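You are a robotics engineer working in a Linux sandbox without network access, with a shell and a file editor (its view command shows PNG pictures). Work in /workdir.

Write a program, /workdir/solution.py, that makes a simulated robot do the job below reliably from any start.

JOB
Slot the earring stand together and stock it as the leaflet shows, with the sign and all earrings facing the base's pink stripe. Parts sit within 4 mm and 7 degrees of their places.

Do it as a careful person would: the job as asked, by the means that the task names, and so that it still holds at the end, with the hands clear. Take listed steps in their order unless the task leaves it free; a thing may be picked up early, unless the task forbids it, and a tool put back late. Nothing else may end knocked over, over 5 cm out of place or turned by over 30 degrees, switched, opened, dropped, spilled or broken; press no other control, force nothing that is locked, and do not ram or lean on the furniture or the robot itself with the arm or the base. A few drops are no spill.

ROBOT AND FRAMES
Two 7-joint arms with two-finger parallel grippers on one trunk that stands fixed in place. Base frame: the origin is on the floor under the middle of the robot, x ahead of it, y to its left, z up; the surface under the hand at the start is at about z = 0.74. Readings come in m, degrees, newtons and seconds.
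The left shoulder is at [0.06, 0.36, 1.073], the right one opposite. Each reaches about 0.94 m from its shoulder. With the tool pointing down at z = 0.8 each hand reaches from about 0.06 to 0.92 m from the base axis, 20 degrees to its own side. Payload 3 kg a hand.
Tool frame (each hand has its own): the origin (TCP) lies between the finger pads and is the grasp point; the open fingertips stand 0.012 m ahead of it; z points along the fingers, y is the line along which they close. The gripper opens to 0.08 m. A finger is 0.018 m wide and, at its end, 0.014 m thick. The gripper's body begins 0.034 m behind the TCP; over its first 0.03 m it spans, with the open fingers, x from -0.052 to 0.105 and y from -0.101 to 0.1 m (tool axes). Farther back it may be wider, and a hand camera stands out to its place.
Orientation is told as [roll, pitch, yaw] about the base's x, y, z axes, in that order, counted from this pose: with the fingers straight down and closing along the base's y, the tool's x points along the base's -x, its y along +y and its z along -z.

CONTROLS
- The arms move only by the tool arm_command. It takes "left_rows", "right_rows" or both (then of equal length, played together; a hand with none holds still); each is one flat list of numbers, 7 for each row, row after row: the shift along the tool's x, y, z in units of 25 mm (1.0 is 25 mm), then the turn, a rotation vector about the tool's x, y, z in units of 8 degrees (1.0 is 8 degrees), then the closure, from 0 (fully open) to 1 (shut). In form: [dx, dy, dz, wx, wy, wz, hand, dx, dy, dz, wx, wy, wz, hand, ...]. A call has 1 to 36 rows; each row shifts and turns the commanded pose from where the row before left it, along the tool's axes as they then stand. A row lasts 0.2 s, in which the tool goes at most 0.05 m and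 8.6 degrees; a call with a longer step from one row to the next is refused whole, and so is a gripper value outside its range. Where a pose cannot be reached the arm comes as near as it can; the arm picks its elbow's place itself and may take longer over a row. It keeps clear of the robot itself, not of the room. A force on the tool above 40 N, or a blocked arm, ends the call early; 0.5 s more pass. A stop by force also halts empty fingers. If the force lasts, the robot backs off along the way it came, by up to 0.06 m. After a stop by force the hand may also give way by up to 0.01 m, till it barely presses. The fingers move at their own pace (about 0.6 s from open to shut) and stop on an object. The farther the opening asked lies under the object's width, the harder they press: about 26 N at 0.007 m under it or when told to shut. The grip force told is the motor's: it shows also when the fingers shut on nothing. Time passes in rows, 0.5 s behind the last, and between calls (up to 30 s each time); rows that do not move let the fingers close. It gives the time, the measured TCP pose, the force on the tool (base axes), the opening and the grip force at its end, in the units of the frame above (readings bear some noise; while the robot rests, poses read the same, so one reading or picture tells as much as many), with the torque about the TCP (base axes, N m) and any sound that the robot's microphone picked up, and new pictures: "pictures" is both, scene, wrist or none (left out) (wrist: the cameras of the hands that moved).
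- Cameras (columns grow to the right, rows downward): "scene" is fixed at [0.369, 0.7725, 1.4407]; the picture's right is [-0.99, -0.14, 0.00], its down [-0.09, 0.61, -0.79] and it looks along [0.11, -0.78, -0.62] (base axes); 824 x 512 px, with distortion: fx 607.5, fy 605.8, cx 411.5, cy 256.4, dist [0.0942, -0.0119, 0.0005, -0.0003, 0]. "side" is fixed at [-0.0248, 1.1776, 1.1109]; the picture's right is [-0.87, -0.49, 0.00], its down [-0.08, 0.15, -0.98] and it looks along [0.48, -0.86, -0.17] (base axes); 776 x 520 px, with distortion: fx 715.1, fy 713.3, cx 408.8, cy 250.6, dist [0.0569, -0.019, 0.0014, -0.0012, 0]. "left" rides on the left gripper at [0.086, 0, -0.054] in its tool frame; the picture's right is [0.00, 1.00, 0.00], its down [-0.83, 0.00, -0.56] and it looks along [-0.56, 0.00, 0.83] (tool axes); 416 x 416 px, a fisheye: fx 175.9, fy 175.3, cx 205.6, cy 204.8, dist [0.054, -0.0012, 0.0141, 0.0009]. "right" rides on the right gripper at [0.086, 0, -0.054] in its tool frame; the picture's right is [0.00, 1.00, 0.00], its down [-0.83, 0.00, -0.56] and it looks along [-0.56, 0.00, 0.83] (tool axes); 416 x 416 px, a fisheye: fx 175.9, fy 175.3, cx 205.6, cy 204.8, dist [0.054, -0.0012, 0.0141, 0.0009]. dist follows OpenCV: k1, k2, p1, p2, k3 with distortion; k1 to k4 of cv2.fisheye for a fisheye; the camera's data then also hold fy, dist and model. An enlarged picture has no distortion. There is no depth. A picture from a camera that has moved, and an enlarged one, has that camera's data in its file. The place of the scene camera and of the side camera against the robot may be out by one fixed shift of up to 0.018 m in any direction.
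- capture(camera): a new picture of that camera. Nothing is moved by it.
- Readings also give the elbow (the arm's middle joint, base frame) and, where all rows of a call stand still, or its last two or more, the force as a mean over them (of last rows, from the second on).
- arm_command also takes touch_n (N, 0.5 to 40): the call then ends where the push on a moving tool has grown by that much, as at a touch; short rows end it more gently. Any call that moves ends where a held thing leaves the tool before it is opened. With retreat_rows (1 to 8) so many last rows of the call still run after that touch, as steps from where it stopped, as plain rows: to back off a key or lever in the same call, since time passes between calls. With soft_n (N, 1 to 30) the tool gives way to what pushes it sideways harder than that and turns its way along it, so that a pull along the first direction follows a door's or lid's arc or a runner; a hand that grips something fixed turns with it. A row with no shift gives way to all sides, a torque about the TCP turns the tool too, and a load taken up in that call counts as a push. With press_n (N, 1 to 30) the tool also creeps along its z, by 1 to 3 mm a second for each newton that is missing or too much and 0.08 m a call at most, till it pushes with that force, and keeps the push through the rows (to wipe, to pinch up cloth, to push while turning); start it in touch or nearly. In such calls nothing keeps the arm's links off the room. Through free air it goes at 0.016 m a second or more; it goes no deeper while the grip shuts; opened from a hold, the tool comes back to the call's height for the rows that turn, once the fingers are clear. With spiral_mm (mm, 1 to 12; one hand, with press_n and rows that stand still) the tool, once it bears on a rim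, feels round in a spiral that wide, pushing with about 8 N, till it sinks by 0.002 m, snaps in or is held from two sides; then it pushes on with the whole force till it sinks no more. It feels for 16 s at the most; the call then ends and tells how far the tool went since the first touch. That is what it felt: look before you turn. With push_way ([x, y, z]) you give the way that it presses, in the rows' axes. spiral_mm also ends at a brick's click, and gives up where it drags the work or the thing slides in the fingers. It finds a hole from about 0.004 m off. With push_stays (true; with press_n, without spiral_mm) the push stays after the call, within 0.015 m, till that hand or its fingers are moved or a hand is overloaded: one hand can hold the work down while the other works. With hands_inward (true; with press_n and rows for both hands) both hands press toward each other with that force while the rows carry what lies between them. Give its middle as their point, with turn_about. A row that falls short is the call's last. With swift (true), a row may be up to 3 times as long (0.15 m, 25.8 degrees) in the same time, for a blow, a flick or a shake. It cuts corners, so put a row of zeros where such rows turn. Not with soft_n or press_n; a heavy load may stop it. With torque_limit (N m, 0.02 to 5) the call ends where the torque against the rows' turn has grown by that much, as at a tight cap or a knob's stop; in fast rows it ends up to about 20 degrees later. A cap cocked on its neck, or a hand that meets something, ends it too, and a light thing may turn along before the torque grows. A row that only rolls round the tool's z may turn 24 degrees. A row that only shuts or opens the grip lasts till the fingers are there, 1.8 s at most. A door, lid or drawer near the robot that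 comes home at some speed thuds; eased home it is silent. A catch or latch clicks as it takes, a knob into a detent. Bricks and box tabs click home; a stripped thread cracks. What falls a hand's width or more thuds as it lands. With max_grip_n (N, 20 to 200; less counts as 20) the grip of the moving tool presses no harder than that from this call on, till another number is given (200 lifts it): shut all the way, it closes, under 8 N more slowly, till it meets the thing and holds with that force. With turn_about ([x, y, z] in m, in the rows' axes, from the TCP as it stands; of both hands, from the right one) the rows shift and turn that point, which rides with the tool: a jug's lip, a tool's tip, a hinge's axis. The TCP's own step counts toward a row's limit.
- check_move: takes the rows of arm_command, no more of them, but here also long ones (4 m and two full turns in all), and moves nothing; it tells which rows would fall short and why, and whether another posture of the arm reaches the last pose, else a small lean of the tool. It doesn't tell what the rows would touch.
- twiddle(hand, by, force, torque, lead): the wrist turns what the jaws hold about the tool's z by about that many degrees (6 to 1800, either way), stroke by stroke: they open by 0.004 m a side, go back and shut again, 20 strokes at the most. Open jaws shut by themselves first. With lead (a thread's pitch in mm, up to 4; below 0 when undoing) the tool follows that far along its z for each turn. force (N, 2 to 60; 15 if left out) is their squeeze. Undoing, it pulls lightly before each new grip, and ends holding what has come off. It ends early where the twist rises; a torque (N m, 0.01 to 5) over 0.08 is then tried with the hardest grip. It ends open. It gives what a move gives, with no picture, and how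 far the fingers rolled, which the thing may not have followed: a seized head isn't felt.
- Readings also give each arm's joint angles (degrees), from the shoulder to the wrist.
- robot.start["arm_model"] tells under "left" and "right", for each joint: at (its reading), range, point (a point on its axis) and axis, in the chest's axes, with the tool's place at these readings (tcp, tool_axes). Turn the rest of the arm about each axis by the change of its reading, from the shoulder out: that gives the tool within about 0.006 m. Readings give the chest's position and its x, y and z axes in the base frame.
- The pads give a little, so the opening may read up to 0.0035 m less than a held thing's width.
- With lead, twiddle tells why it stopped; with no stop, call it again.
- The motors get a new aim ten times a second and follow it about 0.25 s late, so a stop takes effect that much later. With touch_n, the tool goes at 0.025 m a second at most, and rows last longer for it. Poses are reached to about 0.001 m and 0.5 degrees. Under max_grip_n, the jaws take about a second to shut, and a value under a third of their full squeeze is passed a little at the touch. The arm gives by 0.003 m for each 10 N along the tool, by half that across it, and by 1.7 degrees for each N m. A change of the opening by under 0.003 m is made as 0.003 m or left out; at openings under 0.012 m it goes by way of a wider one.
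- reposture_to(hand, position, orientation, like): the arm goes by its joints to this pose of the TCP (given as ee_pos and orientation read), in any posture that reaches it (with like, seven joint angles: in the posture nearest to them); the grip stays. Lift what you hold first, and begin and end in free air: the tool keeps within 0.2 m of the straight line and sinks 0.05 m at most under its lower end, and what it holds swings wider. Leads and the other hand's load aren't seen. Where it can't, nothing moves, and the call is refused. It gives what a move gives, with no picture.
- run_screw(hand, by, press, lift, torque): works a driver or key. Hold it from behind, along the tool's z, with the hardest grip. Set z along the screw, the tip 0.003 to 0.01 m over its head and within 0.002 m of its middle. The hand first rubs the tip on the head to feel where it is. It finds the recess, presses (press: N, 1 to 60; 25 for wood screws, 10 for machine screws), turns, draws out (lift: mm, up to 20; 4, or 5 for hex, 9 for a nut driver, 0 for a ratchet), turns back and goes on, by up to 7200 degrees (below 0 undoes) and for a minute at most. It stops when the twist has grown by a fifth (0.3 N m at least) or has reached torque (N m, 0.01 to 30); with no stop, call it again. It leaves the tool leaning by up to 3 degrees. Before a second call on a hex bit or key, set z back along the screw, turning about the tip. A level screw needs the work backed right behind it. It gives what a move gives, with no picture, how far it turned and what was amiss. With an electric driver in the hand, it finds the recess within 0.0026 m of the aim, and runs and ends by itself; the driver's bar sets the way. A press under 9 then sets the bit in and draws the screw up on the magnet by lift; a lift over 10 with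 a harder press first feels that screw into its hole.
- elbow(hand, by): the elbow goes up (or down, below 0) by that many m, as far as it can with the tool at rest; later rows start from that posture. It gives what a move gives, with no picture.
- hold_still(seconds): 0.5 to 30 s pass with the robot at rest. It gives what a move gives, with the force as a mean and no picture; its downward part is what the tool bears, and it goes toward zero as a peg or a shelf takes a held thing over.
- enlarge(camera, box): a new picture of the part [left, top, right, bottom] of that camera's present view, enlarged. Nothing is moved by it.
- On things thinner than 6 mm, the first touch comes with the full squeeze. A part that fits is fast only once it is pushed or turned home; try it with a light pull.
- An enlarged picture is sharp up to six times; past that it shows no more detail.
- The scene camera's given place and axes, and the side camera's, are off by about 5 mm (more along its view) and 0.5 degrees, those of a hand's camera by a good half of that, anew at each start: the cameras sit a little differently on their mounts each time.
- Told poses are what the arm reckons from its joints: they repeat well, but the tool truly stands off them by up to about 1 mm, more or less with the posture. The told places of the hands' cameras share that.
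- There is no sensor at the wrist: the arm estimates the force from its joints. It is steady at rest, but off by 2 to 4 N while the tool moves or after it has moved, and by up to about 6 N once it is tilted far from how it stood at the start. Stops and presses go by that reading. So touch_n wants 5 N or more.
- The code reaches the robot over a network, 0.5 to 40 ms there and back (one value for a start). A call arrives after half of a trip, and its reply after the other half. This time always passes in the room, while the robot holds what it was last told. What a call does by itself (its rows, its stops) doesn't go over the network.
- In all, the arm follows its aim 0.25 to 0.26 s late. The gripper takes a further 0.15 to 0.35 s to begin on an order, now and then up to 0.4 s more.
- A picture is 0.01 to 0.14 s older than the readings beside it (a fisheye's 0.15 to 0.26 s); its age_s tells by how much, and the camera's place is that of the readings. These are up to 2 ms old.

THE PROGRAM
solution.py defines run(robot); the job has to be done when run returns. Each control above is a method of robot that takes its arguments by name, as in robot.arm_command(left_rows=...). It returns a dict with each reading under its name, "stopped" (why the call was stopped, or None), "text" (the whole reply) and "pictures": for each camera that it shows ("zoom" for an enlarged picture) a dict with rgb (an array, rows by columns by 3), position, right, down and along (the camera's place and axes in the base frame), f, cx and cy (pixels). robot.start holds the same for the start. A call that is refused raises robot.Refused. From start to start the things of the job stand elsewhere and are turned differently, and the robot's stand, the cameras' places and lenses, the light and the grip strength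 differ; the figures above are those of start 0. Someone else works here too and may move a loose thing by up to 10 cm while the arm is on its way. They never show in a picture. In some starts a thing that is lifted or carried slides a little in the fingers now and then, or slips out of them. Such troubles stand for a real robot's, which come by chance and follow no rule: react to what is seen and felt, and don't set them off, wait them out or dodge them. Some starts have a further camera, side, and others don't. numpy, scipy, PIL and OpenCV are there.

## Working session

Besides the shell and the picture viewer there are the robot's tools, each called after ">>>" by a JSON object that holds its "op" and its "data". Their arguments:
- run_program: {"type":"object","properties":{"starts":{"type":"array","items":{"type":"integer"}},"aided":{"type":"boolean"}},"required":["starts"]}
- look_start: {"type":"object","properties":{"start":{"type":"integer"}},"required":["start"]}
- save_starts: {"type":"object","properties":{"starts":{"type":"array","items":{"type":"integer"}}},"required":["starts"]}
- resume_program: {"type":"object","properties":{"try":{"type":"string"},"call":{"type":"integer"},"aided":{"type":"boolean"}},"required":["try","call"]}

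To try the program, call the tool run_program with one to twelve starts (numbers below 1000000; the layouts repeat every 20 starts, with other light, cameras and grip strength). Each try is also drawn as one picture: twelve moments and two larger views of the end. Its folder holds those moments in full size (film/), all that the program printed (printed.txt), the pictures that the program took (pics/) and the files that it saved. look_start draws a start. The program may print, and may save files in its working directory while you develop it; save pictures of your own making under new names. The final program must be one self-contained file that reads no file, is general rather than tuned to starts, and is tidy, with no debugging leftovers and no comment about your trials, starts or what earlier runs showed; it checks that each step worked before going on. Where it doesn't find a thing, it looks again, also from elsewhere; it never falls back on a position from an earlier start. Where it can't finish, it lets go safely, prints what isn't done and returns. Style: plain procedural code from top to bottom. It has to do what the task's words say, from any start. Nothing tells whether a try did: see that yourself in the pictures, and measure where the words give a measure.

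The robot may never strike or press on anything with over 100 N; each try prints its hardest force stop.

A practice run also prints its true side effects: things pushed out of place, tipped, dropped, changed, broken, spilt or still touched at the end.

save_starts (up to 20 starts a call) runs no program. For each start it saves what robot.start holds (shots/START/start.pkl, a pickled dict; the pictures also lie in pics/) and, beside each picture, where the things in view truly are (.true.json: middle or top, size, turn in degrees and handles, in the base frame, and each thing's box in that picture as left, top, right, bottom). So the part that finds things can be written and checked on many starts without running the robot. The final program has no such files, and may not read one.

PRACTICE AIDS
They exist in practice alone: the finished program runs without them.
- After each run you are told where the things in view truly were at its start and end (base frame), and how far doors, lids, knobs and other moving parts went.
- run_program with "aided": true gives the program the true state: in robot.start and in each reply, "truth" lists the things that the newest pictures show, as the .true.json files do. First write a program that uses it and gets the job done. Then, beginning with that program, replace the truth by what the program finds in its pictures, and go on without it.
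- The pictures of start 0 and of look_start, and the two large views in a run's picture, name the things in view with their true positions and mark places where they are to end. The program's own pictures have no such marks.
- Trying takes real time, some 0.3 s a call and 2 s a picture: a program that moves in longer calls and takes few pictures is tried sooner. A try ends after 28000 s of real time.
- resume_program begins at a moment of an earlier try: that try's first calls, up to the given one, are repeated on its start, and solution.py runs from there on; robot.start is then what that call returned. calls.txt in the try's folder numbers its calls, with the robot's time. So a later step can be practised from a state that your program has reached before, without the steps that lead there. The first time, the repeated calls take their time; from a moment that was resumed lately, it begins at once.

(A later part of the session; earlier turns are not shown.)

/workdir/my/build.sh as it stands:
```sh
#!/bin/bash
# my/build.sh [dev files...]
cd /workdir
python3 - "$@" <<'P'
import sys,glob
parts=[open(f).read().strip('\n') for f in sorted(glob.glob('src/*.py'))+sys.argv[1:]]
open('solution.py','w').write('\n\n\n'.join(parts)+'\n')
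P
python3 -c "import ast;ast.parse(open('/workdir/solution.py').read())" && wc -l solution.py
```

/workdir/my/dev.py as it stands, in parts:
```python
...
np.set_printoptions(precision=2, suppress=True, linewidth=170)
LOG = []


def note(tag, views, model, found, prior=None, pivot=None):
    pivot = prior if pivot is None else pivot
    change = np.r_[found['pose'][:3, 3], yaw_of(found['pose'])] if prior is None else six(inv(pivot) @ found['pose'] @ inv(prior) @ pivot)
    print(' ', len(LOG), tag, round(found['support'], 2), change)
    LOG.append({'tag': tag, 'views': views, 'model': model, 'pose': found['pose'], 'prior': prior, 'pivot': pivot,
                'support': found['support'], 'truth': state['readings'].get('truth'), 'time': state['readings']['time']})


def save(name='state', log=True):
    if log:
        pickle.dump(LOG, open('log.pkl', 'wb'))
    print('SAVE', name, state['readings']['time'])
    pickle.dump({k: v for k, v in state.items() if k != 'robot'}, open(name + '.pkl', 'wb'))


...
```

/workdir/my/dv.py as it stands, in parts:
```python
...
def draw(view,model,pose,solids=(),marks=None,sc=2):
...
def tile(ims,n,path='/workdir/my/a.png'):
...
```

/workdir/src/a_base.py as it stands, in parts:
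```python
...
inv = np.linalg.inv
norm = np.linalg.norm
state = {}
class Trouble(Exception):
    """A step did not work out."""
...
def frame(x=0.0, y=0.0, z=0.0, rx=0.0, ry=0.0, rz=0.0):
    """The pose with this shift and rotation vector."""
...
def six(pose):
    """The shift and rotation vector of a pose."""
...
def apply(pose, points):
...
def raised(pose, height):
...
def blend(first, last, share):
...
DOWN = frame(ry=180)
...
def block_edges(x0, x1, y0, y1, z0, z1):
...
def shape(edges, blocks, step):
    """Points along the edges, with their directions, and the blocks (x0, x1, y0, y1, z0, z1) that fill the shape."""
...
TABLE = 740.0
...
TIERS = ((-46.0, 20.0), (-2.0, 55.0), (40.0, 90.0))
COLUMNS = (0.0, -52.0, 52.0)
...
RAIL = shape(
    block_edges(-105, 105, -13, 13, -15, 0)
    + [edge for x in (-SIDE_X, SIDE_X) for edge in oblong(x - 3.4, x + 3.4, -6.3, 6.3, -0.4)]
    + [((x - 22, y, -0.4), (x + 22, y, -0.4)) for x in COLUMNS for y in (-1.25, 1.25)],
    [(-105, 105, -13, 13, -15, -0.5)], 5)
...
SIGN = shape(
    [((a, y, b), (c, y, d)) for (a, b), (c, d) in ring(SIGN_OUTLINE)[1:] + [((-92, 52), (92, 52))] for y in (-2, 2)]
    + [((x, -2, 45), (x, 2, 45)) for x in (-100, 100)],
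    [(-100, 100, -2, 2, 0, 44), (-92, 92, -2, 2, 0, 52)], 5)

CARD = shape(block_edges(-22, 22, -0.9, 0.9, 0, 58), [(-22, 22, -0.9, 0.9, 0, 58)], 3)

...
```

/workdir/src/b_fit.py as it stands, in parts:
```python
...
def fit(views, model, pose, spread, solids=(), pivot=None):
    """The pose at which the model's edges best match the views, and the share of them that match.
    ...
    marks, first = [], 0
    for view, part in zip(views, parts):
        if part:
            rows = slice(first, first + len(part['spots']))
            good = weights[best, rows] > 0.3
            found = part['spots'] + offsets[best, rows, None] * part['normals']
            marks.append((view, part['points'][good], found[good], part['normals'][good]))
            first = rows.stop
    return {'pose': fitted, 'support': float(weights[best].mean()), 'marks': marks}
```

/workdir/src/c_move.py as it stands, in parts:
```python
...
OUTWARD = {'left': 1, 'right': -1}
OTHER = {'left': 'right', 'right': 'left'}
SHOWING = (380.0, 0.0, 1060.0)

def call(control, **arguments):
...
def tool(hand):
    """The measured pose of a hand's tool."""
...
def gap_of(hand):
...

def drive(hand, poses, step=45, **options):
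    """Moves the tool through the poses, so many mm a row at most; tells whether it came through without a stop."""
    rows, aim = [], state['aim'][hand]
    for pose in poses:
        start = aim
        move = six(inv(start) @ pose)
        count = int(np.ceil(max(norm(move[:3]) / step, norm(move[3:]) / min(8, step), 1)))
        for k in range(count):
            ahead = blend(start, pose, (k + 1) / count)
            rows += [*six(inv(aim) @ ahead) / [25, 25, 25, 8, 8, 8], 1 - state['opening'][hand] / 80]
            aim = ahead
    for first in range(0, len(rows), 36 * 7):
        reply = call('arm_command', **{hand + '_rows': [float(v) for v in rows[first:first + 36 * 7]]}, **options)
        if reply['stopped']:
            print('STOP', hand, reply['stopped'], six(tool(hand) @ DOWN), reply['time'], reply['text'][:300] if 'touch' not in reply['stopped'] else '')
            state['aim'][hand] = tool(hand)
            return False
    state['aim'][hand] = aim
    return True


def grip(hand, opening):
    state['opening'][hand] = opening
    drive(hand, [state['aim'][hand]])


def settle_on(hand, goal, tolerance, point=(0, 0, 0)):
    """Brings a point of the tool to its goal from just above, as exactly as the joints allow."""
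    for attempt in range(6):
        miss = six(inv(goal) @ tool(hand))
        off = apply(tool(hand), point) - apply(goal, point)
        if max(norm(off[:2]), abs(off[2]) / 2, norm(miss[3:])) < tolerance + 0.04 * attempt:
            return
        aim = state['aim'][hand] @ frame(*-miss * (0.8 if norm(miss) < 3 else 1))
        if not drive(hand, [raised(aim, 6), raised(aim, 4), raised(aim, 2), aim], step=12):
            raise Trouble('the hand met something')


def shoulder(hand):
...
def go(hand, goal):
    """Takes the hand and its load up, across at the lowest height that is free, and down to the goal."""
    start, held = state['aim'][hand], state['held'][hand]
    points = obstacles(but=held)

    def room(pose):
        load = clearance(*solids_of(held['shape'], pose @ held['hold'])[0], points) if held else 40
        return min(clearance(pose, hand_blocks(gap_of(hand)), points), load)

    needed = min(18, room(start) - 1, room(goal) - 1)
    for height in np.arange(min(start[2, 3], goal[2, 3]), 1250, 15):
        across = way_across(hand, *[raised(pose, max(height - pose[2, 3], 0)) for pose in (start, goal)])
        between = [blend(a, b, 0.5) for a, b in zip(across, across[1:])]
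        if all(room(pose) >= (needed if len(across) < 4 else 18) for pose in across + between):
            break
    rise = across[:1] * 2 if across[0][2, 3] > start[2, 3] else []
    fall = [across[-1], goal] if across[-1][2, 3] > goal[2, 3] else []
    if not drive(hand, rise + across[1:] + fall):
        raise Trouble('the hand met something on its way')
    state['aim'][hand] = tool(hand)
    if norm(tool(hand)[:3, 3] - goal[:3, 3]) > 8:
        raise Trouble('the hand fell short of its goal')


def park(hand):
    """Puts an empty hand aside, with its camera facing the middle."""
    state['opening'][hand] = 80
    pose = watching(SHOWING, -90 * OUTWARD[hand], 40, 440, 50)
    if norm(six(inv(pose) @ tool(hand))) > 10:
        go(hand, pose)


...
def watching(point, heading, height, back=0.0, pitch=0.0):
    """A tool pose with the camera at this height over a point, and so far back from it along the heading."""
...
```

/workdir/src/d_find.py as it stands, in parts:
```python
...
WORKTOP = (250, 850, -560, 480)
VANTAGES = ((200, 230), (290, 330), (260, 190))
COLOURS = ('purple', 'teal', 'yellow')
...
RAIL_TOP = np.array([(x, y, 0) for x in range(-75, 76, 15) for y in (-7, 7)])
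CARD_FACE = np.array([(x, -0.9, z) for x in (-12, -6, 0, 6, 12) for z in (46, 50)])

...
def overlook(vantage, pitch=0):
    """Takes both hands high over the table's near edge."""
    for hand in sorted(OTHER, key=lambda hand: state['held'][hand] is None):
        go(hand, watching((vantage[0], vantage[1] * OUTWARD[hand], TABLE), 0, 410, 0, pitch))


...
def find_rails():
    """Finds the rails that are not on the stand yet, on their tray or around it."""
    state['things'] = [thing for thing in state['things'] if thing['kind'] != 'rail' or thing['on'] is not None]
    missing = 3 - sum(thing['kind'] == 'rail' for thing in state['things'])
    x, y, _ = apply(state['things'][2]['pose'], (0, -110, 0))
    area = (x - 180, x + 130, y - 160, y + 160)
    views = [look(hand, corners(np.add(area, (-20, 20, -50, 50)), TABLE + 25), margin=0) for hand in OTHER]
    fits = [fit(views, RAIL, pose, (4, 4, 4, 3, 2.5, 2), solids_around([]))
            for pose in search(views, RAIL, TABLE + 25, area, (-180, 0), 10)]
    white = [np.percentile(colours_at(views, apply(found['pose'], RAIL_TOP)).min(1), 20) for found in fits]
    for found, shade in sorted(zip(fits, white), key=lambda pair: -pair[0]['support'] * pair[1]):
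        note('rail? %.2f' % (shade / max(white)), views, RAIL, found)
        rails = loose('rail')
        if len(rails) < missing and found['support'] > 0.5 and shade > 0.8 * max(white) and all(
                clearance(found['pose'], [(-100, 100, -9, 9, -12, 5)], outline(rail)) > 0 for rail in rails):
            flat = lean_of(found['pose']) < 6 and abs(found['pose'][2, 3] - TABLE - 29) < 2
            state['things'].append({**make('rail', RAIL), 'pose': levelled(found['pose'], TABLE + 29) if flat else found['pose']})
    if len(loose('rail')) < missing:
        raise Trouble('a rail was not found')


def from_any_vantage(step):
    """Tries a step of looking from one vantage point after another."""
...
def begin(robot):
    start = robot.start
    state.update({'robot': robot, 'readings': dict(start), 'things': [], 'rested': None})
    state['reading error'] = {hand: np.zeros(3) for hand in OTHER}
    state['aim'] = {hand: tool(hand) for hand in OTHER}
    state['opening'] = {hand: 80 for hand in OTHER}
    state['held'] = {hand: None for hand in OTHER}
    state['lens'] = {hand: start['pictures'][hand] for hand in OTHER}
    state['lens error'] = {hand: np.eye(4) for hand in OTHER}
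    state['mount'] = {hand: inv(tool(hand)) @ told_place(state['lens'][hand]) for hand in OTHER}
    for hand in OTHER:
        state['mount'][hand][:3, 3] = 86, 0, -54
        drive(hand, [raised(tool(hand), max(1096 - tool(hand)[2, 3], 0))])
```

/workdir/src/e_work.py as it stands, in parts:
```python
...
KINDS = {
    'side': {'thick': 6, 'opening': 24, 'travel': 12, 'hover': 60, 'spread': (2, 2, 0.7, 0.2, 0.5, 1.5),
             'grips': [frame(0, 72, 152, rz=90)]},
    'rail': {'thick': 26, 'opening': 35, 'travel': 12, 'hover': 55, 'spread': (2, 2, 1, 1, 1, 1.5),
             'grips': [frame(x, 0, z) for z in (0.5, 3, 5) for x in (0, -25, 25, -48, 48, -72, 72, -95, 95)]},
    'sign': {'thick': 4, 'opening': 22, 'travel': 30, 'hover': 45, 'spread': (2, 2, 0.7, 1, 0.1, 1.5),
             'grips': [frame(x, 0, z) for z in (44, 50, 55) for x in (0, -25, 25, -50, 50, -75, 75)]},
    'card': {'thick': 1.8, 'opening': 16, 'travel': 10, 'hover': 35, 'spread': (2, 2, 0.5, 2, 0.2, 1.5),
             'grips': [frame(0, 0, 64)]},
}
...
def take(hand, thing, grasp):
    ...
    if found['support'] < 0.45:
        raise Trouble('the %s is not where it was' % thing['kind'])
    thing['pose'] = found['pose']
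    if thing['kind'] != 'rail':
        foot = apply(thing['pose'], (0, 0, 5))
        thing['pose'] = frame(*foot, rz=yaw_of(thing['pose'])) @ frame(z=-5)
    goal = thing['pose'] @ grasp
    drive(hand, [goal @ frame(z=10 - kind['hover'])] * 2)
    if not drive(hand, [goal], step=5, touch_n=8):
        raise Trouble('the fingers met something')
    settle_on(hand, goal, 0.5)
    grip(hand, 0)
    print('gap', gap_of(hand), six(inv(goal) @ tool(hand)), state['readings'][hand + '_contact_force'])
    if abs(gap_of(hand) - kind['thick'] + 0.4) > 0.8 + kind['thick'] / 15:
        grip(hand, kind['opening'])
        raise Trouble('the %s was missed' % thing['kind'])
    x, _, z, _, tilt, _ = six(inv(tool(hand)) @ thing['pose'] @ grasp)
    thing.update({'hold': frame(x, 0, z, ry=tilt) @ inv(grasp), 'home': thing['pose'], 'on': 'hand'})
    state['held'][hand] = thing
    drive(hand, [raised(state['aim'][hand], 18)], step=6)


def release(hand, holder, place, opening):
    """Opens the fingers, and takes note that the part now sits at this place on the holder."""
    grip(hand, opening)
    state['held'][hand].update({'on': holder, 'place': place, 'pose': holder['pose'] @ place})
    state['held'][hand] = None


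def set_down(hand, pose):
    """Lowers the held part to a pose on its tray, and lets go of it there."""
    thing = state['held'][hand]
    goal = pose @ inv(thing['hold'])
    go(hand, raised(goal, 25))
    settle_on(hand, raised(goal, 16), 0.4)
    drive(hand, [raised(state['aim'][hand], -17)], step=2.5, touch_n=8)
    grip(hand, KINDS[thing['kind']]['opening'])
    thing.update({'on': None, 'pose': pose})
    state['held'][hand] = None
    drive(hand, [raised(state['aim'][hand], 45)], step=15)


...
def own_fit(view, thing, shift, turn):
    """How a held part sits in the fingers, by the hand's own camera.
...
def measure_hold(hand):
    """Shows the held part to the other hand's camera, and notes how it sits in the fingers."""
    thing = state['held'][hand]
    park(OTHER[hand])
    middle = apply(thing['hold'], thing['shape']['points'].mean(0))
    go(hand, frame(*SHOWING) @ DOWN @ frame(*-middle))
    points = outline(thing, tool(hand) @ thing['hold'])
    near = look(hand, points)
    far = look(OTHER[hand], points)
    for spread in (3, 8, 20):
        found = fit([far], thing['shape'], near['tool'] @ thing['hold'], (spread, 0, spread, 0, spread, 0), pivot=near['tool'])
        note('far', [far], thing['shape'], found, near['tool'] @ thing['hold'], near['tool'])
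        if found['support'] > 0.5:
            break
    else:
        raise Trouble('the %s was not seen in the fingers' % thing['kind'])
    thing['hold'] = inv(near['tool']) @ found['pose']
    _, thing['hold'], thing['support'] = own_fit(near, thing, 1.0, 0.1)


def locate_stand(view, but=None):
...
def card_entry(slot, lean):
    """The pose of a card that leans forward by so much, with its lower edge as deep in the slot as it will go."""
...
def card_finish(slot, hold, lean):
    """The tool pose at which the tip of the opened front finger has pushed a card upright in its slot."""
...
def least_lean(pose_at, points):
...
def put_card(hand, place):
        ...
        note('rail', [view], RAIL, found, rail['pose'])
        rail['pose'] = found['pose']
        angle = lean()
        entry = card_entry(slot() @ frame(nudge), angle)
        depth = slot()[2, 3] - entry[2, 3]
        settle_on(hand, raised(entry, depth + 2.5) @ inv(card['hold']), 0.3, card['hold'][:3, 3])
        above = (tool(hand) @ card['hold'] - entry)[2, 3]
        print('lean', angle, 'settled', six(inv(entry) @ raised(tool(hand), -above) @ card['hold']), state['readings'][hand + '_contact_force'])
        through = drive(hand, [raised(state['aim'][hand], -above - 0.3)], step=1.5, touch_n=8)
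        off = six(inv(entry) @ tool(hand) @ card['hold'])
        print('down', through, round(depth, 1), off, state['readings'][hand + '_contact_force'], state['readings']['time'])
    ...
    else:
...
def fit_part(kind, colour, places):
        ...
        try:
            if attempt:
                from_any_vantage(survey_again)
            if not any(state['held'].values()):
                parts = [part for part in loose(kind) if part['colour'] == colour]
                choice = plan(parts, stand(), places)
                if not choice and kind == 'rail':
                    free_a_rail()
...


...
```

View /workdir/my/a.png

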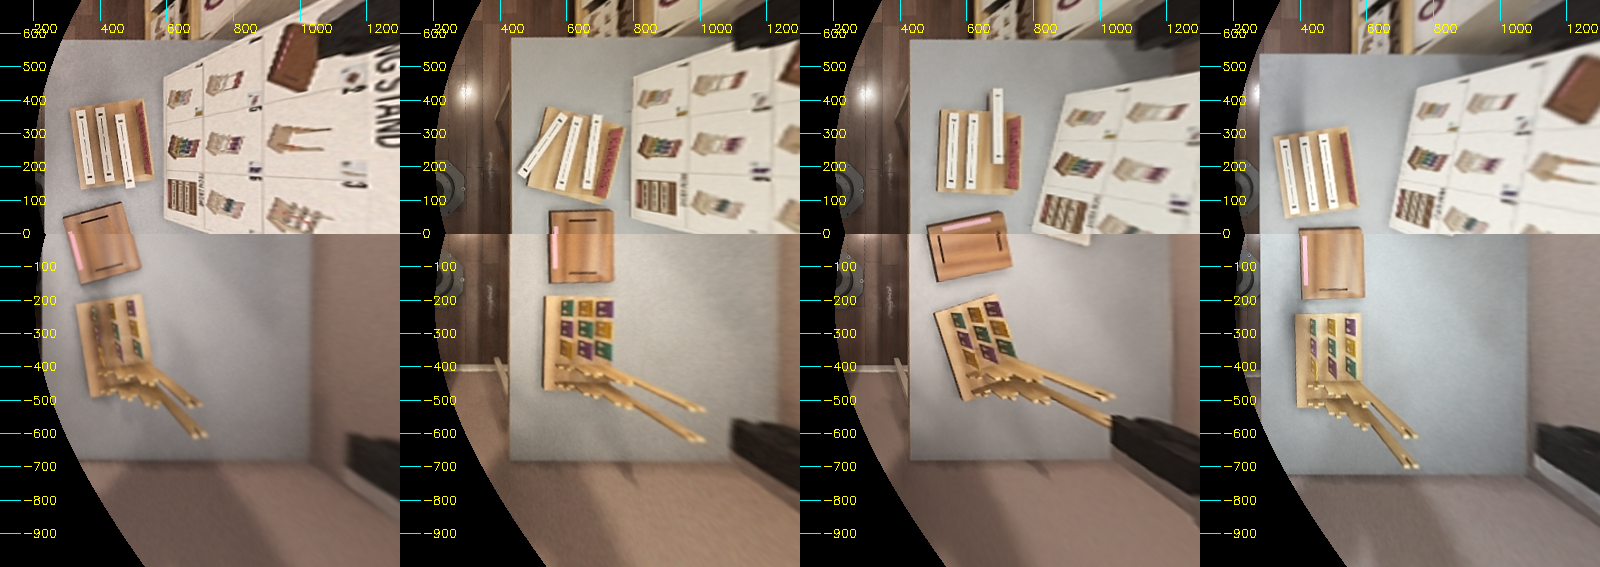

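```bash
cd /workdir && python my/show.py 014:22 4 1.1 72 73 74 75 76 77 79r; grep -n "" runs/014_start25/printed.txt | grep -v "rail?\|:left_\|:right_" | awk -F: '/PLAN left rail/{c++} c==3' | head -48 | cut -c1-150; python - <<'EOF'
import pickle
r=pickle.load(open('/workdir/runs/014_start33/trouble67.pkl','rb'))['readings']; print(r['left_finger_gap'], r['left_gripper_force'])
EOF
```

```text
91:PLAN left rail 0.9 [ 0.   0.   0.5  0.  -0.   0. ] 230.5
92:  57 take 0.74 [-0.57  4.96 -3.6   0.44 -0.8  -0.35]
93:gap 25.2 [ 0.15  0.43 -0.01 -0.08 -0.12 -0.36] [-1.2, -0.7, -0.1]
94:  58 far 0.69 [-1.76 -0.    2.12  0.    1.2   0.  ]
95:  59 own 0.74 0.43 [ 2.69  0.26 -0.38  0.03  0.01 -0.15]
96:  60 own 0.80 0.42 [-0.26 -0.03 -0.08 -0.02  0.02  0.03]
97:  61 stand 0.86 [ 0.04 -0.2  -0.06 -0.   -0.01 -0.05]
98:settled [-0.11 -0.27 14.57 -0.05 -0.27  0.05]
99:STOP left stopped in row 4 (left hand): the force on the tool changed by as much as was asked; the commanded pose now lies on the row's line, as fa
108:down False [-0.1  -0.06 12.17 -0.05 -0.27  0.05] [0.0, -0.3, 1.2] 259.1
109:MISS
110:  62 own 0.81 0.43 [-0.01  0.01 -0.1  -0.02  0.    0.  ]
111:  63 stand 0.87 [-0.23 -0.18 -0.24 -0.    0.   -0.01]
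112:settled [ 0.04  0.11 14.18 -0.03 -0.27  0.06]
113:STOP left stopped in row 5 (left hand): the force on the tool changed by as much as was asked; the commanded pose now lies on the row's line, as f
122:down False [ 0.04  0.32 12.08 -0.03 -0.27  0.06] [-0.8, 0.3, 0.8] 263.7
123:MISS
124:  64 own 0.78 0.51 [ 0.46  0.02 -0.16  0.01  0.   -0.  ]
125:  65 stand 0.86 [ 0.25  0.1   0.12 -0.04 -0.01  0.05]
126:settled [ 0.31  0.13 14.88  0.   -0.26  0.01]
127:STOP left stopped in row 4 (left hand): the force on the tool changed by as much as was asked; the commanded pose now lies on the row's line, as f
136:down False [ 1.3  -0.18 11.88  0.   -0.26  0.01] [-0.4, 0.9, 0.8] 272.2
137:MISS
138:  66 own 0.78 0.49 [ 0.56 -0.04 -0.33 -0.03 -0.    0.03]
139:  67 stand 0.86 [ 0.05 -0.06 -0.11 -0.01 -0.01  0.  ]
140:settled [-0.92 -0.15 14.77 -0.26  0.15 -0.04]
141:STOP left stopped in row 5 (left hand): the force on the tool changed by as much as was asked; the commanded pose now lies on the row's line, as f
150:down False [-0.2  -0.05 12.16  0.04 -0.15 -0.03] [-0.3, -0.3, 1.1] 278.2
151:MISS
152:  68 own 0.82 0.44 [ 0.01 -0.03 -0.14 -0.05 -0.02  0.05]
153:  69 stand 0.86 [-0.15 -0.14 -0.07 -0.01  0.    0.02]
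154:settled [ 1.38  0.04 14.87 -0.09  0.05  0.2 ]
155:STOP left stopped in row 5 (left hand): the force on the tool changed by as much as was asked; the commanded pose now lies on the row's line, as f
164:down False [ 1.69  0.15 12.07  0.21 -0.05  0.2 ] [-1.3, -0.6, -0.4] 283.3
165:MISS
166:  70 own 0.80 0.44 [ 0.15 -0.   -0.2  -0.05 -0.05  0.03]
167:  71 stand 0.87 [ 0.27  0.13 -0.08 -0.03 -0.04  0.02]
168:settled [-1.29  0.28 14.32 -0.11 -0.31  0.15]
169:STOP left stopped in row 5 (left hand): the force on the tool changed by as much as was asked; the commanded pose now lies on the row's line, as f
178:down False [-0.38  0.47 11.82 -0.11 -0.31  0.15] [-0.6, 0.3, 0.9] 289.3
179:MISS
180:TROUBLE the rail does not go in
181:SAVE trouble72 289.3
182:  72 recognise 0.86 [630.9  -37.83 760.58 -88.43]
183:  73 refine 0.86 [-0.19  0.07  0.68  0.04  0.03 -0.03]
194:  84 far 0.66 [8.13 0.   0.02 0.   0.29 0.  ]
195:  85 own 0.78 0.9 [-1.18 -0.06 -0.57  0.05  0.01  0.12]
196:  86 own 0.91 0.95 [ 0.14  0.07  0.13 -0.03 -0.08 -0.12]
0.0 18.4
```

View /workdir/my/a.png

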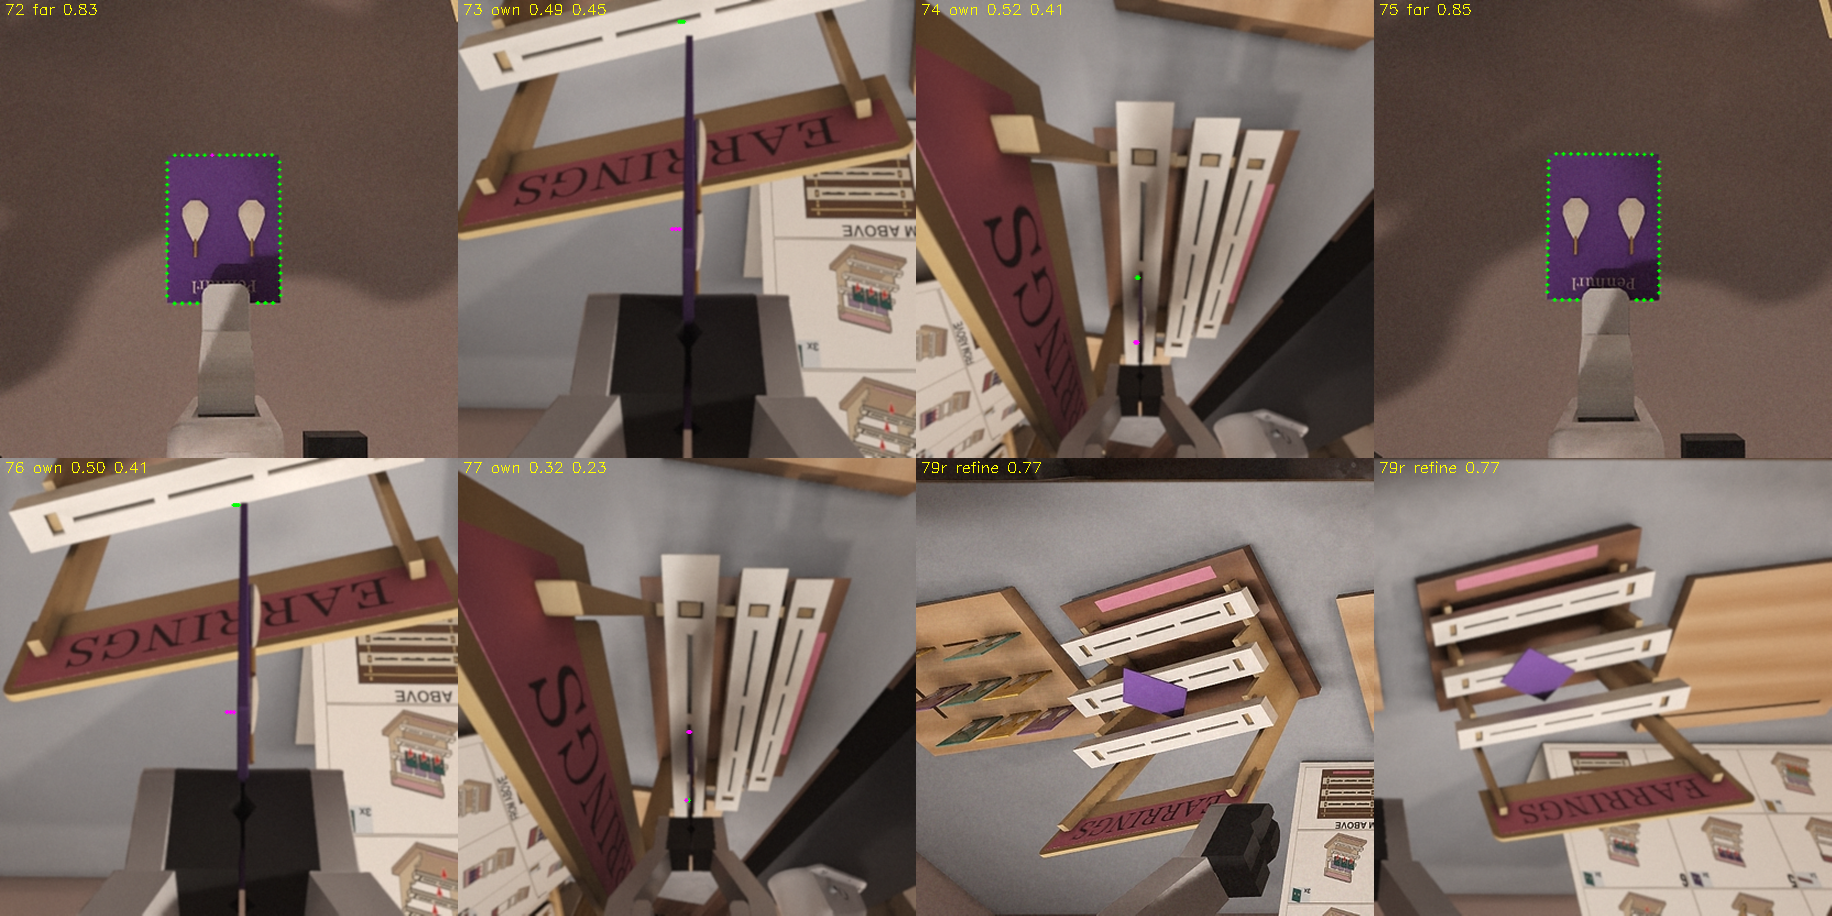

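```bash
cd /workdir && cat > my/v8.py <<'EOF'
exec(open('my/dv.py').read())
ims=[]
for run,idx in (('014_start22',(73,76)),('014_start25',(156,164))):
    L=pickle.load(open(f'runs/{run}/log.pkl','rb'))
    for i in idx:
        l=L[i]; v=l['views'][0]
        print(six(inv(v['tool'])@l['prior']), v['picture']['f'])
        ims.append(draw(v,CARD,l['prior'],sc=2.5)[:,320:720])
tile(ims,4)
EOF
python my/v8.py; grep "^K" runs/014_start2[25]/printed.txt; grep "own" runs/014_start22/printed.txt
```

```text
[   0.93   -0.     63.85 -180.      0.     -0.4 ] 558.2
[   0.44   -1.26   66.45 -179.81   -1.01   -0.78] 562.2
[  0.67  -0.    63.   180.    -0.     0.09] 560.2
[   0.47    0.     63.26 -180.      0.     -0.02] 565.4
runs/014_start22/printed.txt:K left [ 1.52  1.05 -2.09  0.1   0.11  0.19  1.81  1.29  0.   -0.04] 0.21012220556733385 0.5122573821479607
runs/014_start22/printed.txt:K right [ 0.93 -1.07  5.98 -0.03 -0.32 -0.39 -2.5  -1.19 -0.01  0.15] 0.21068631532773605 0.5700669118187487
runs/014_start25/printed.txt:K left [ 0.87 -1.38 -3.64  0.14 -0.29  0.12 -2.87  2.32  0.   -0.21] 0.1331919839338504 0.36860337816704164
runs/014_start25/printed.txt:K right [-2.15  1.64  3.83  0.18  0.16 -0.21 -3.53 -0.04  0.    0.27] 0.18355531537080177 0.46201913167715675
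  31 own 0.72 0.55 [ 0.35  0.7   0.5   0.08 -0.17  0.04]
  32 own 0.73 0.54 [ 0.1   0.01 -0.11  0.02 -0.03  0.03]
down True [-0.01 -0.24 -0.17  0.25  0.3   0.29] [-0.5, -0.6, 0.7] 127.4
  38 own 0.71 0.47 [ 0.23  0.66  0.16  0.02 -0.07  0.01]
  39 own 0.75 0.57 [-0.2   0.05 -0.17  0.17 -0.05  0.14]
down True [ 0.1  -0.28  0.73 -0.1   0.08  0.21] [-0.6, 0.2, 1.3] 156.0
  45 own 0.76 0.9 [ 0.32  0.47  0.3   0.02  0.01 -0.06]
  46 own 0.86 0.81 [ 0.14 -0.05  0.33 -0.02 -0.01  0.01]
down True [ 0.12  0.12  1.04  0.18 -0.01  0.11] [0.8, 2.4, 1.6] 187.6
  52 own 0.82 0.91 [ 0.2   0.43 -0.05  0.03  0.01  0.  ]
  53 own 0.91 0.91 [ 0.16 -0.08  0.36 -0.   -0.02  0.02]
down True [ 0.42  0.85  0.96  0.29 -0.17  0.12] [0.6, 0.4, 0.2] 219.8
  59 own 0.81 0.93 [ 0.06  0.39  0.09 -0.03  0.01  0.1 ]
  60 own 0.86 0.93 [ 0.19 -0.06  0.46  0.01 -0.02 -0.04]
down True [-0.2  -0.25  1.22 -0.27 -0.01 -0.02] [2.5, 1.7, 2.0] 248.3
  66 own 0.90 1.0 [-0.33  0.42  0.08  0.04 -0.    0.05]
  67 own 0.81 1.0 [ 0.04 -0.   -0.01 -0.01  0.    0.02]
down True [-0.07  0.22  1.97 -0.1  -0.18 -0.2 ] [0.4, 0.3, 3.5] 274.2
  73 own 0.49 0.45 [ 1.82 -1.07  1.09  0.19  0.01  0.64]
  74 own 0.52 0.41 [ 0.78  0.07  0.2   0.4   0.02 -0.28]
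  76 own 0.50 0.41 [-0.83 -0.02 -0.45 -0.03 -0.01  0.03]
  77 own 0.32 0.23 [-0.5   0.12 -0.55  0.04  0.   -0.12]
```

View /workdir/my/a.png

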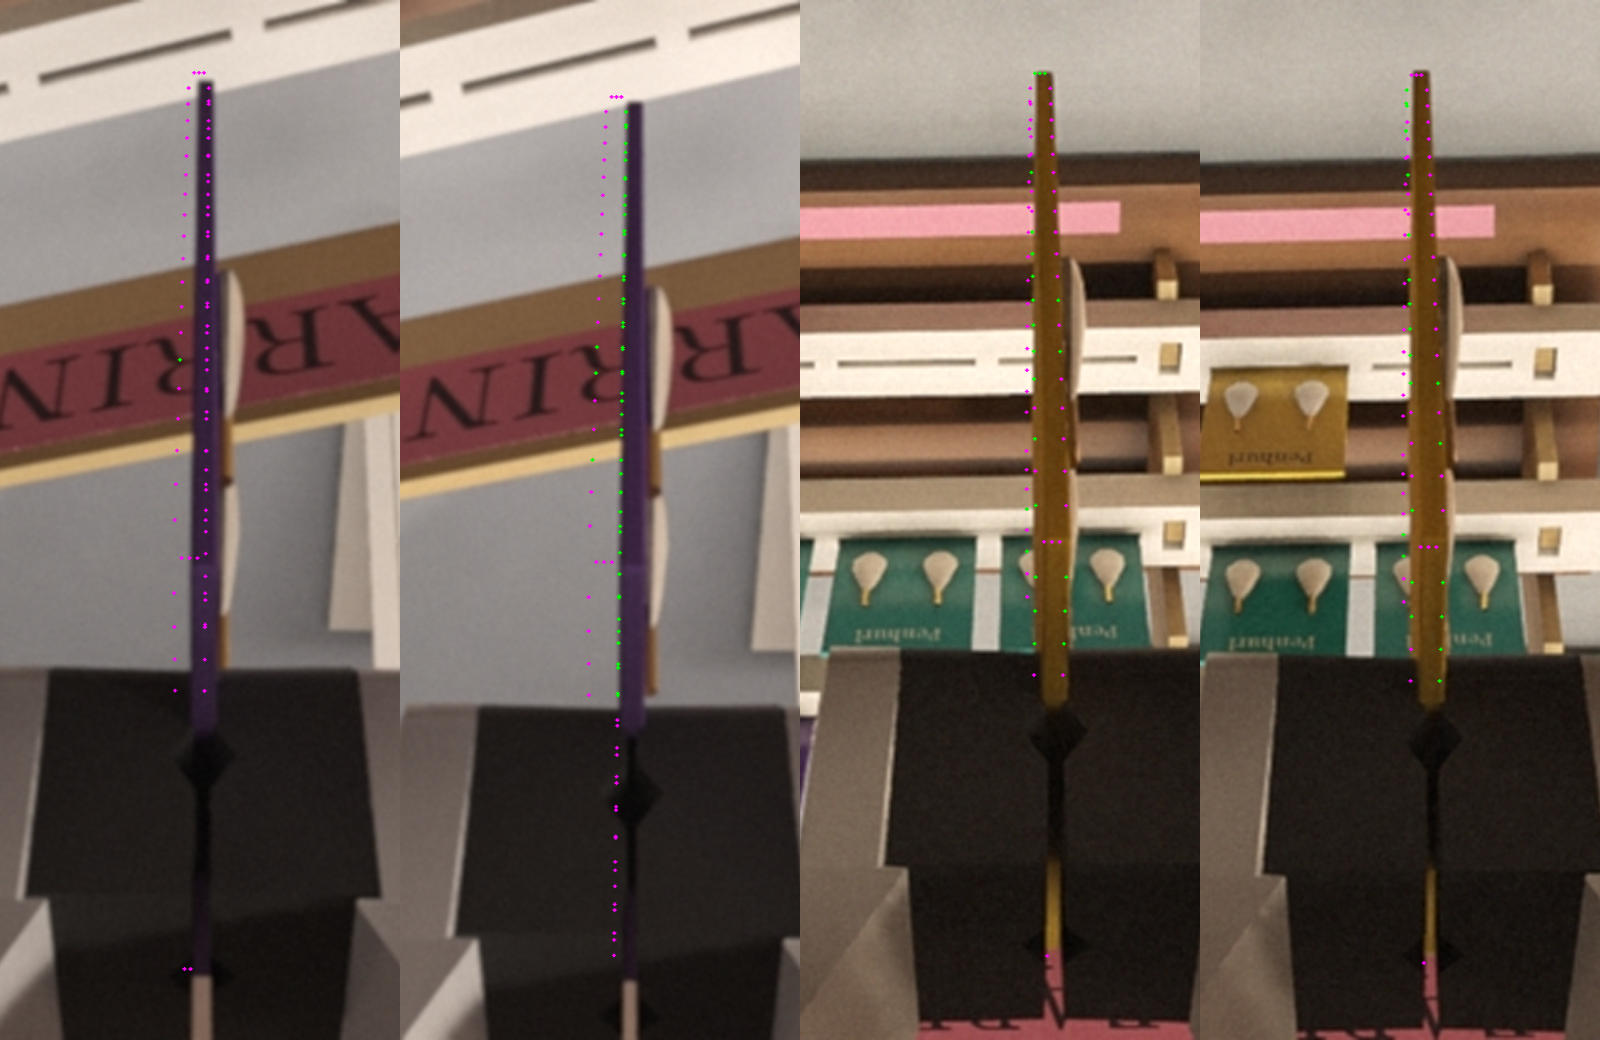

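```bash
cd /workdir && cat > my/p2.py <<'EOF'
exec(open('my/dv.py').read()); exec(open('my/dev.py').read())
base=frame(500,0,760)
P=[apply(base@frame(0,y,z+15),RAIL['points']) for y,z in TIERS]+[apply(base@frame(0,72,145),SIGN['points'])]
for d in (6,10,14,18):
    pts=list(P); out=[]
    for y,z in TIERS[::-1]:
        hold=inv(frame(0,0,58+12-d)@DOWN)
        for x in COLUMNS:
            slot=base@frame(x,y,z+15); A=np.concatenate(pts)
            try: out.append((least_lean(lambda a: card_entry(slot,a)@inv(hold),A),least_lean(lambda a: card_finish(slot,hold,a),A)))
            except Trouble: out.append((0,0))
            pts.append(apply(slot@frame(z=-10),CARD['points']))
    print(d,np.array(out).astype(int).tolist())
EOF
python my/p2.py
```

```text
6 [[3, 8], [3, 8], [3, 8], [16, 20], [16, 20], [16, 20], [10, 13], [10, 13], [10, 13]]
10 [[8, 8], [8, 8], [8, 8], [17, 20], [17, 20], [17, 20], [11, 13], [11, 13], [11, 13]]
14 [[12, 8], [12, 8], [12, 8], [17, 20], [17, 20], [17, 20], [11, 13], [11, 13], [11, 13]]
18 [[16, 8], [16, 8], [16, 8], [17, 20], [17, 20], [17, 20], [11, 13], [11, 13], [11, 13]]
```

```bash
cd /workdir && python - <<'EOF'
def sub(path, *pairs):
    s=open(path).read()
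    for a,b in zip(pairs[::2],pairs[1::2]):
        assert a in s, (path,a)
        s=s.replace(a,b)
    open(path,'w').write(s)
open('/workdir/my/sub.py','w').write('''def sub(path, *pairs):
    s=open(path).read()
    for a,b in zip(pairs[::2],pairs[1::2]):
        assert a in s, (path,a)
        s=s.replace(a,b)
    open(path,'w').write(s)
def between(path, a, b, new):
    s=open(path).read()
    i=s.index(a); j=s.index(b,i) if b else len(s)
    open(path,'w').write(s[:i]+new+s[j:])
''')
exec(open('/workdir/my/sub.py').read())
sub('src/a_base.py',"CARD = shape(block_edges(-22, 22, -0.9, 0.9, 0, 58), [(-22, 22, -0.9, 0.9, 0, 58)], 3)","CARD = shape(block_edges(-22, 22, -0.75, 0.75, 0, 58), [(-22, 22, -0.75, 0.75, 0, 58)], 3)")
sub('src/b_fit.py',"""    return {'pose': fitted, 'support': float(weights[best].mean()), 'marks': marks}""",
"""    telling = motion[:, :3][:, spread[:3] > 0] ** 2 + 1e-9
    weakest = (weights[best] @ telling / telling.sum(0)).min()
    return {'pose': fitted, 'support': float(np.sqrt(weights[best].mean() * weakest)), 'marks': marks}""")
between('src/c_move.py',"def drive(","def grip(",'''def drive(hand, poses, step=45, feel=False):
    """Moves the tool through the poses, so many mm a row at most. With feel it ends at a touch, and tells if it did."""
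    rows, aim = [], state['aim'][hand]
    for pose in poses:
        start = aim
        move = six(inv(start) @ pose)
        count = int(np.ceil(max(norm(move[:3]) / step, norm(move[3:]) / min(8, step), 1)))
        for k in range(count):
            ahead = blend(start, pose, (k + 1) / count)
            rows += [*six(inv(aim) @ ahead) / [25, 25, 25, 8, 8, 8], 1 - state['opening'][hand] / 80]
            aim = ahead
    for first in range(0, len(rows), 36 * 7):
        arguments = {hand + '_rows': [float(value) for value in rows[first:first + 36 * 7]]}
        stopped = call('arm_command', **arguments, **({'touch_n': 8} if feel else {}))['stopped']
        track(hand)
        state['aim'][hand] = tool(hand) if stopped else aim
        thing = state['held'][hand]
        if stopped:
            print('STOP', hand, stopped[:90], six(tool(hand) @ DOWN), state['readings']['time'], gap_of(hand))
        if thing and gap_of(hand) < 0.25 * np.ptp(thing['shape']['points'] @ thing['hold'][1, :3]):
            state['held'][hand], thing['on'], thing['pose'] = None, None, thing['home']
            raise Trouble('the %s slipped out of the fingers' % thing['kind'])
        if stopped and not feel:
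            raise Trouble('the arm was stopped')
        if stopped:
            return True
    return False


def keep_elbow_up(hand):
    """Swings the elbow back up once it has drifted outward or inward, where it might meet a wall."""
    elbow = np.array(state['readings'][hand + '_elbow']) * 1000 - shoulder(hand)
    wrist = apply(tool(hand), (0, 0, -150)) - shoulder(hand)
    if abs(elbow[0] * wrist[1] - elbow[1] * wrist[0]) / norm(wrist[:2]) > 70:
        try:
            before, t0 = tool(hand), state['readings']['time']
            call('elbow', hand=hand, by=0.2)
            print('ELBOW', hand, elbow + shoulder(hand), state['readings'][hand + '_elbow'], six(inv(before) @ tool(hand)), state['readings']['time'] - t0)
        except state['robot'].Refused as e:
            print('ELBOW refused', e)
            return
        state['aim'][hand] = tool(hand)


''')
sub('src/c_move.py',"""        if not drive(hand, [raised(aim, 6), raised(aim, 4), raised(aim, 2), aim], step=12):
            raise Trouble('the hand met something')
""","""        drive(hand, [raised(aim, 6), raised(aim, 4), raised(aim, 2), aim], step=12)
""","""    if not drive(hand, rise + across[1:] + fall):
        raise Trouble('the hand met something on its way')
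""","""    legs = np.array_split(np.array(across[1:]), (len(across) + 12) // 14)
    for index, leg in enumerate(legs):
        drive(hand, (rise if index == 0 else []) + list(leg) + (fall if leg is legs[-1] else []))
        if len(across) > 3:
            keep_elbow_up(hand)
""","watching(SHOWING, -90 * OUTWARD[hand], 40, 440, 50)","watching(SHOWING, -90 * OUTWARD[hand], 50, 420, 30)",
"SHOWING = (380.0, 0.0, 1060.0)","SHOWING = (430.0, 0.0, 1045.0)")
sub('src/d_find.py',"VANTAGES = ((200, 230), (290, 330), (260, 190))","VANTAGES = ((270, 230), (330, 320), (230, 190))",
"0, 410, 0, pitch))","0, 375, 0, pitch))","max(1096 - tool","max(1060 - tool",
"(4, 4, 4, 3, 2.5, 2)","(7, 4, 4, 3, 2.5, 2)",
"    state['held'] = {hand: None for hand in OTHER}\n","    state['held'] = {hand: None for hand in OTHER}\n    state['finger offset'] = {hand: 0.0 for hand in OTHER}\n",
"(x, -0.9, z)","(x, -0.75, z)")
sub('src/e_work.py',"'thick': 1.8, 'opening': 16","'thick': 1.5, 'opening': 16","[frame(0, 0, 64)]","[frame(0, 0, 55)]",
"'hover': 35, 'spread': (2, 2, 0.5, 2","'hover': 44, 'spread': (2, 2, 0.5, 2",
"'hover': 55, 'spread': (2, 2, 1, 1, 1, 1.5)","'hover': 55, 'spread': (4, 2, 1, 1, 1, 1.5)",
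"    if not drive(hand, [goal], step=5, touch_n=8):","    if drive(hand, [goal], step=5, feel=True):",
"frame(x, 0, z, ry=tilt) @ inv(grasp)","frame(x, state['finger offset'][hand], z, ry=tilt) @ inv(grasp)",
"step=2.5, touch_n=8","step=2.5, feel=True","step=1.5, touch_n=8","step=1.5, feel=True",
"""    grip(hand, opening)
    state['held'][hand].update({'on': holder, 'place': place, 'pose': holder['pose'] @ place})
    state['held'][hand] = None
""","""    state['held'][hand].update({'on': holder, 'place': place, 'pose': holder['pose'] @ place})
    state['held'][hand] = None
    grip(hand, opening)
""",
"""    _, thing['hold'], thing['support'] = own_fit(near, thing, 1.0, 0.1)
""","""    _, thing['hold'], thing['support'] = own_fit(near, thing, 1.0, 0.1)
    state['finger offset'][hand] = (state['finger offset'][hand] + apply(thing['hold'], apply(inv(thing['hold']), (0, 0, 0)) * thing['flat'])[1]) / 2
""".replace("apply(thing['hold'], apply(inv(thing['hold']), (0, 0, 0)) * thing['flat'])[1]","thing['hold'][1, :3] @ (thing['hold'][:3, 3] @ thing['hold'][:3, :3] * np.round(thing['hold'][1, :3]) ** 2)"),
"""    for spread in (3, 8, 20):
        found = fit([far], thing['shape'], near['tool'] @ thing['hold'], (spread, 0, spread, 0, spread, 0), pivot=near['tool'])
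        note('far', [far], thing['shape'], found, near['tool'] @ thing['hold'], near['tool'])
        if found['support'] > 0.5:
            break
    else:
        raise Trouble""","""    fits = [fit([far], thing['shape'], near['tool'] @ thing['hold'], (spread, 0, spread, 0, spread, 0), pivot=near['tool'])
            for spread in (2, 5, 12)]
    found = max(fits, key=lambda found: found['support'])
    note('far', [far], thing['shape'], found, near['tool'] @ thing['hold'], near['tool'])
    if found['support'] < 0.4:
        raise Trouble""",
"""            if attempt:
                from_any_vantage(survey_again)
""","""            if attempt:
                for hand in OTHER:
                    if tool(hand)[2, 3] < TABLE + 230:
                        drive(hand, [state['aim'][hand] @ frame(z=-40)], step=15)
                from_any_vantage(survey_again)
""")
s=open('my/dev.py').read()
s=s.replace("LOG = []\n","""LOG = []
say = print


def print(*a):
    with open('debug.txt', 'a') as f:
        say(*a, file=f)
    if str(a[0]).startswith(('TROUBLE', 'Stopped', 'NOT', 'again')):
        say(*a)


def track(hand):
    e = state['readings'][hand + '_elbow']
    if abs(e[1]) > 0.44:
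        print('WIDE', hand, e, six(tool(hand) @ DOWN))

""")
open('my/dev.py','w').write(s)
EOF
grep -n "finger offset" src/e_work.py | cut -c1-220; sed -i "s/^exec(open('my\/dv.py').read()); exec(open('my\/dev.py').read())/&; print=say/" my/p1.py my/p2.py; my/build.sh my/dev.py
```

```text
82:    thing.update({'hold': frame(x, state['finger offset'][hand], z, ry=tilt) @ inv(grasp), 'home': thing['pose'], 'on': 'hand'})
155:    state['finger offset'][hand] = (state['finger offset'][hand] + thing['hold'][1, :3] @ (thing['hold'][:3, 3] @ thing['hold'][:3, :3] * np.round(thing['hold'][1, :3]) ** 2)) / 2
1218 solution.py
```

```bash
cd /workdir && python - <<'EOF'
exec(open('/workdir/my/sub.py').read())
sub('src/e_work.py',"thing['hold'][1, :3] @ (thing['hold'][:3, 3] @ thing['hold'][:3, :3] * np.round(thing['hold'][1, :3]) ** 2)","(thing['hold'] @ thing['grasp'])[1, 3]",
"'home': thing['pose'], 'on': 'hand'}","'grasp': grasp, 'home': thing['pose'], 'on': 'hand'}")
sub('src/c_move.py',"if thing and gap_of(hand) < 0.25 * np.ptp(thing['shape']['points'] @ thing['hold'][1, :3]):","if thing and (gap_of(hand) < KINDS[thing['kind']]['thick'] / 4 or 'left the tool' in (stopped or '')):")
EOF
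my/build.sh my/dev.py
```

```text
1218 solution.py
```

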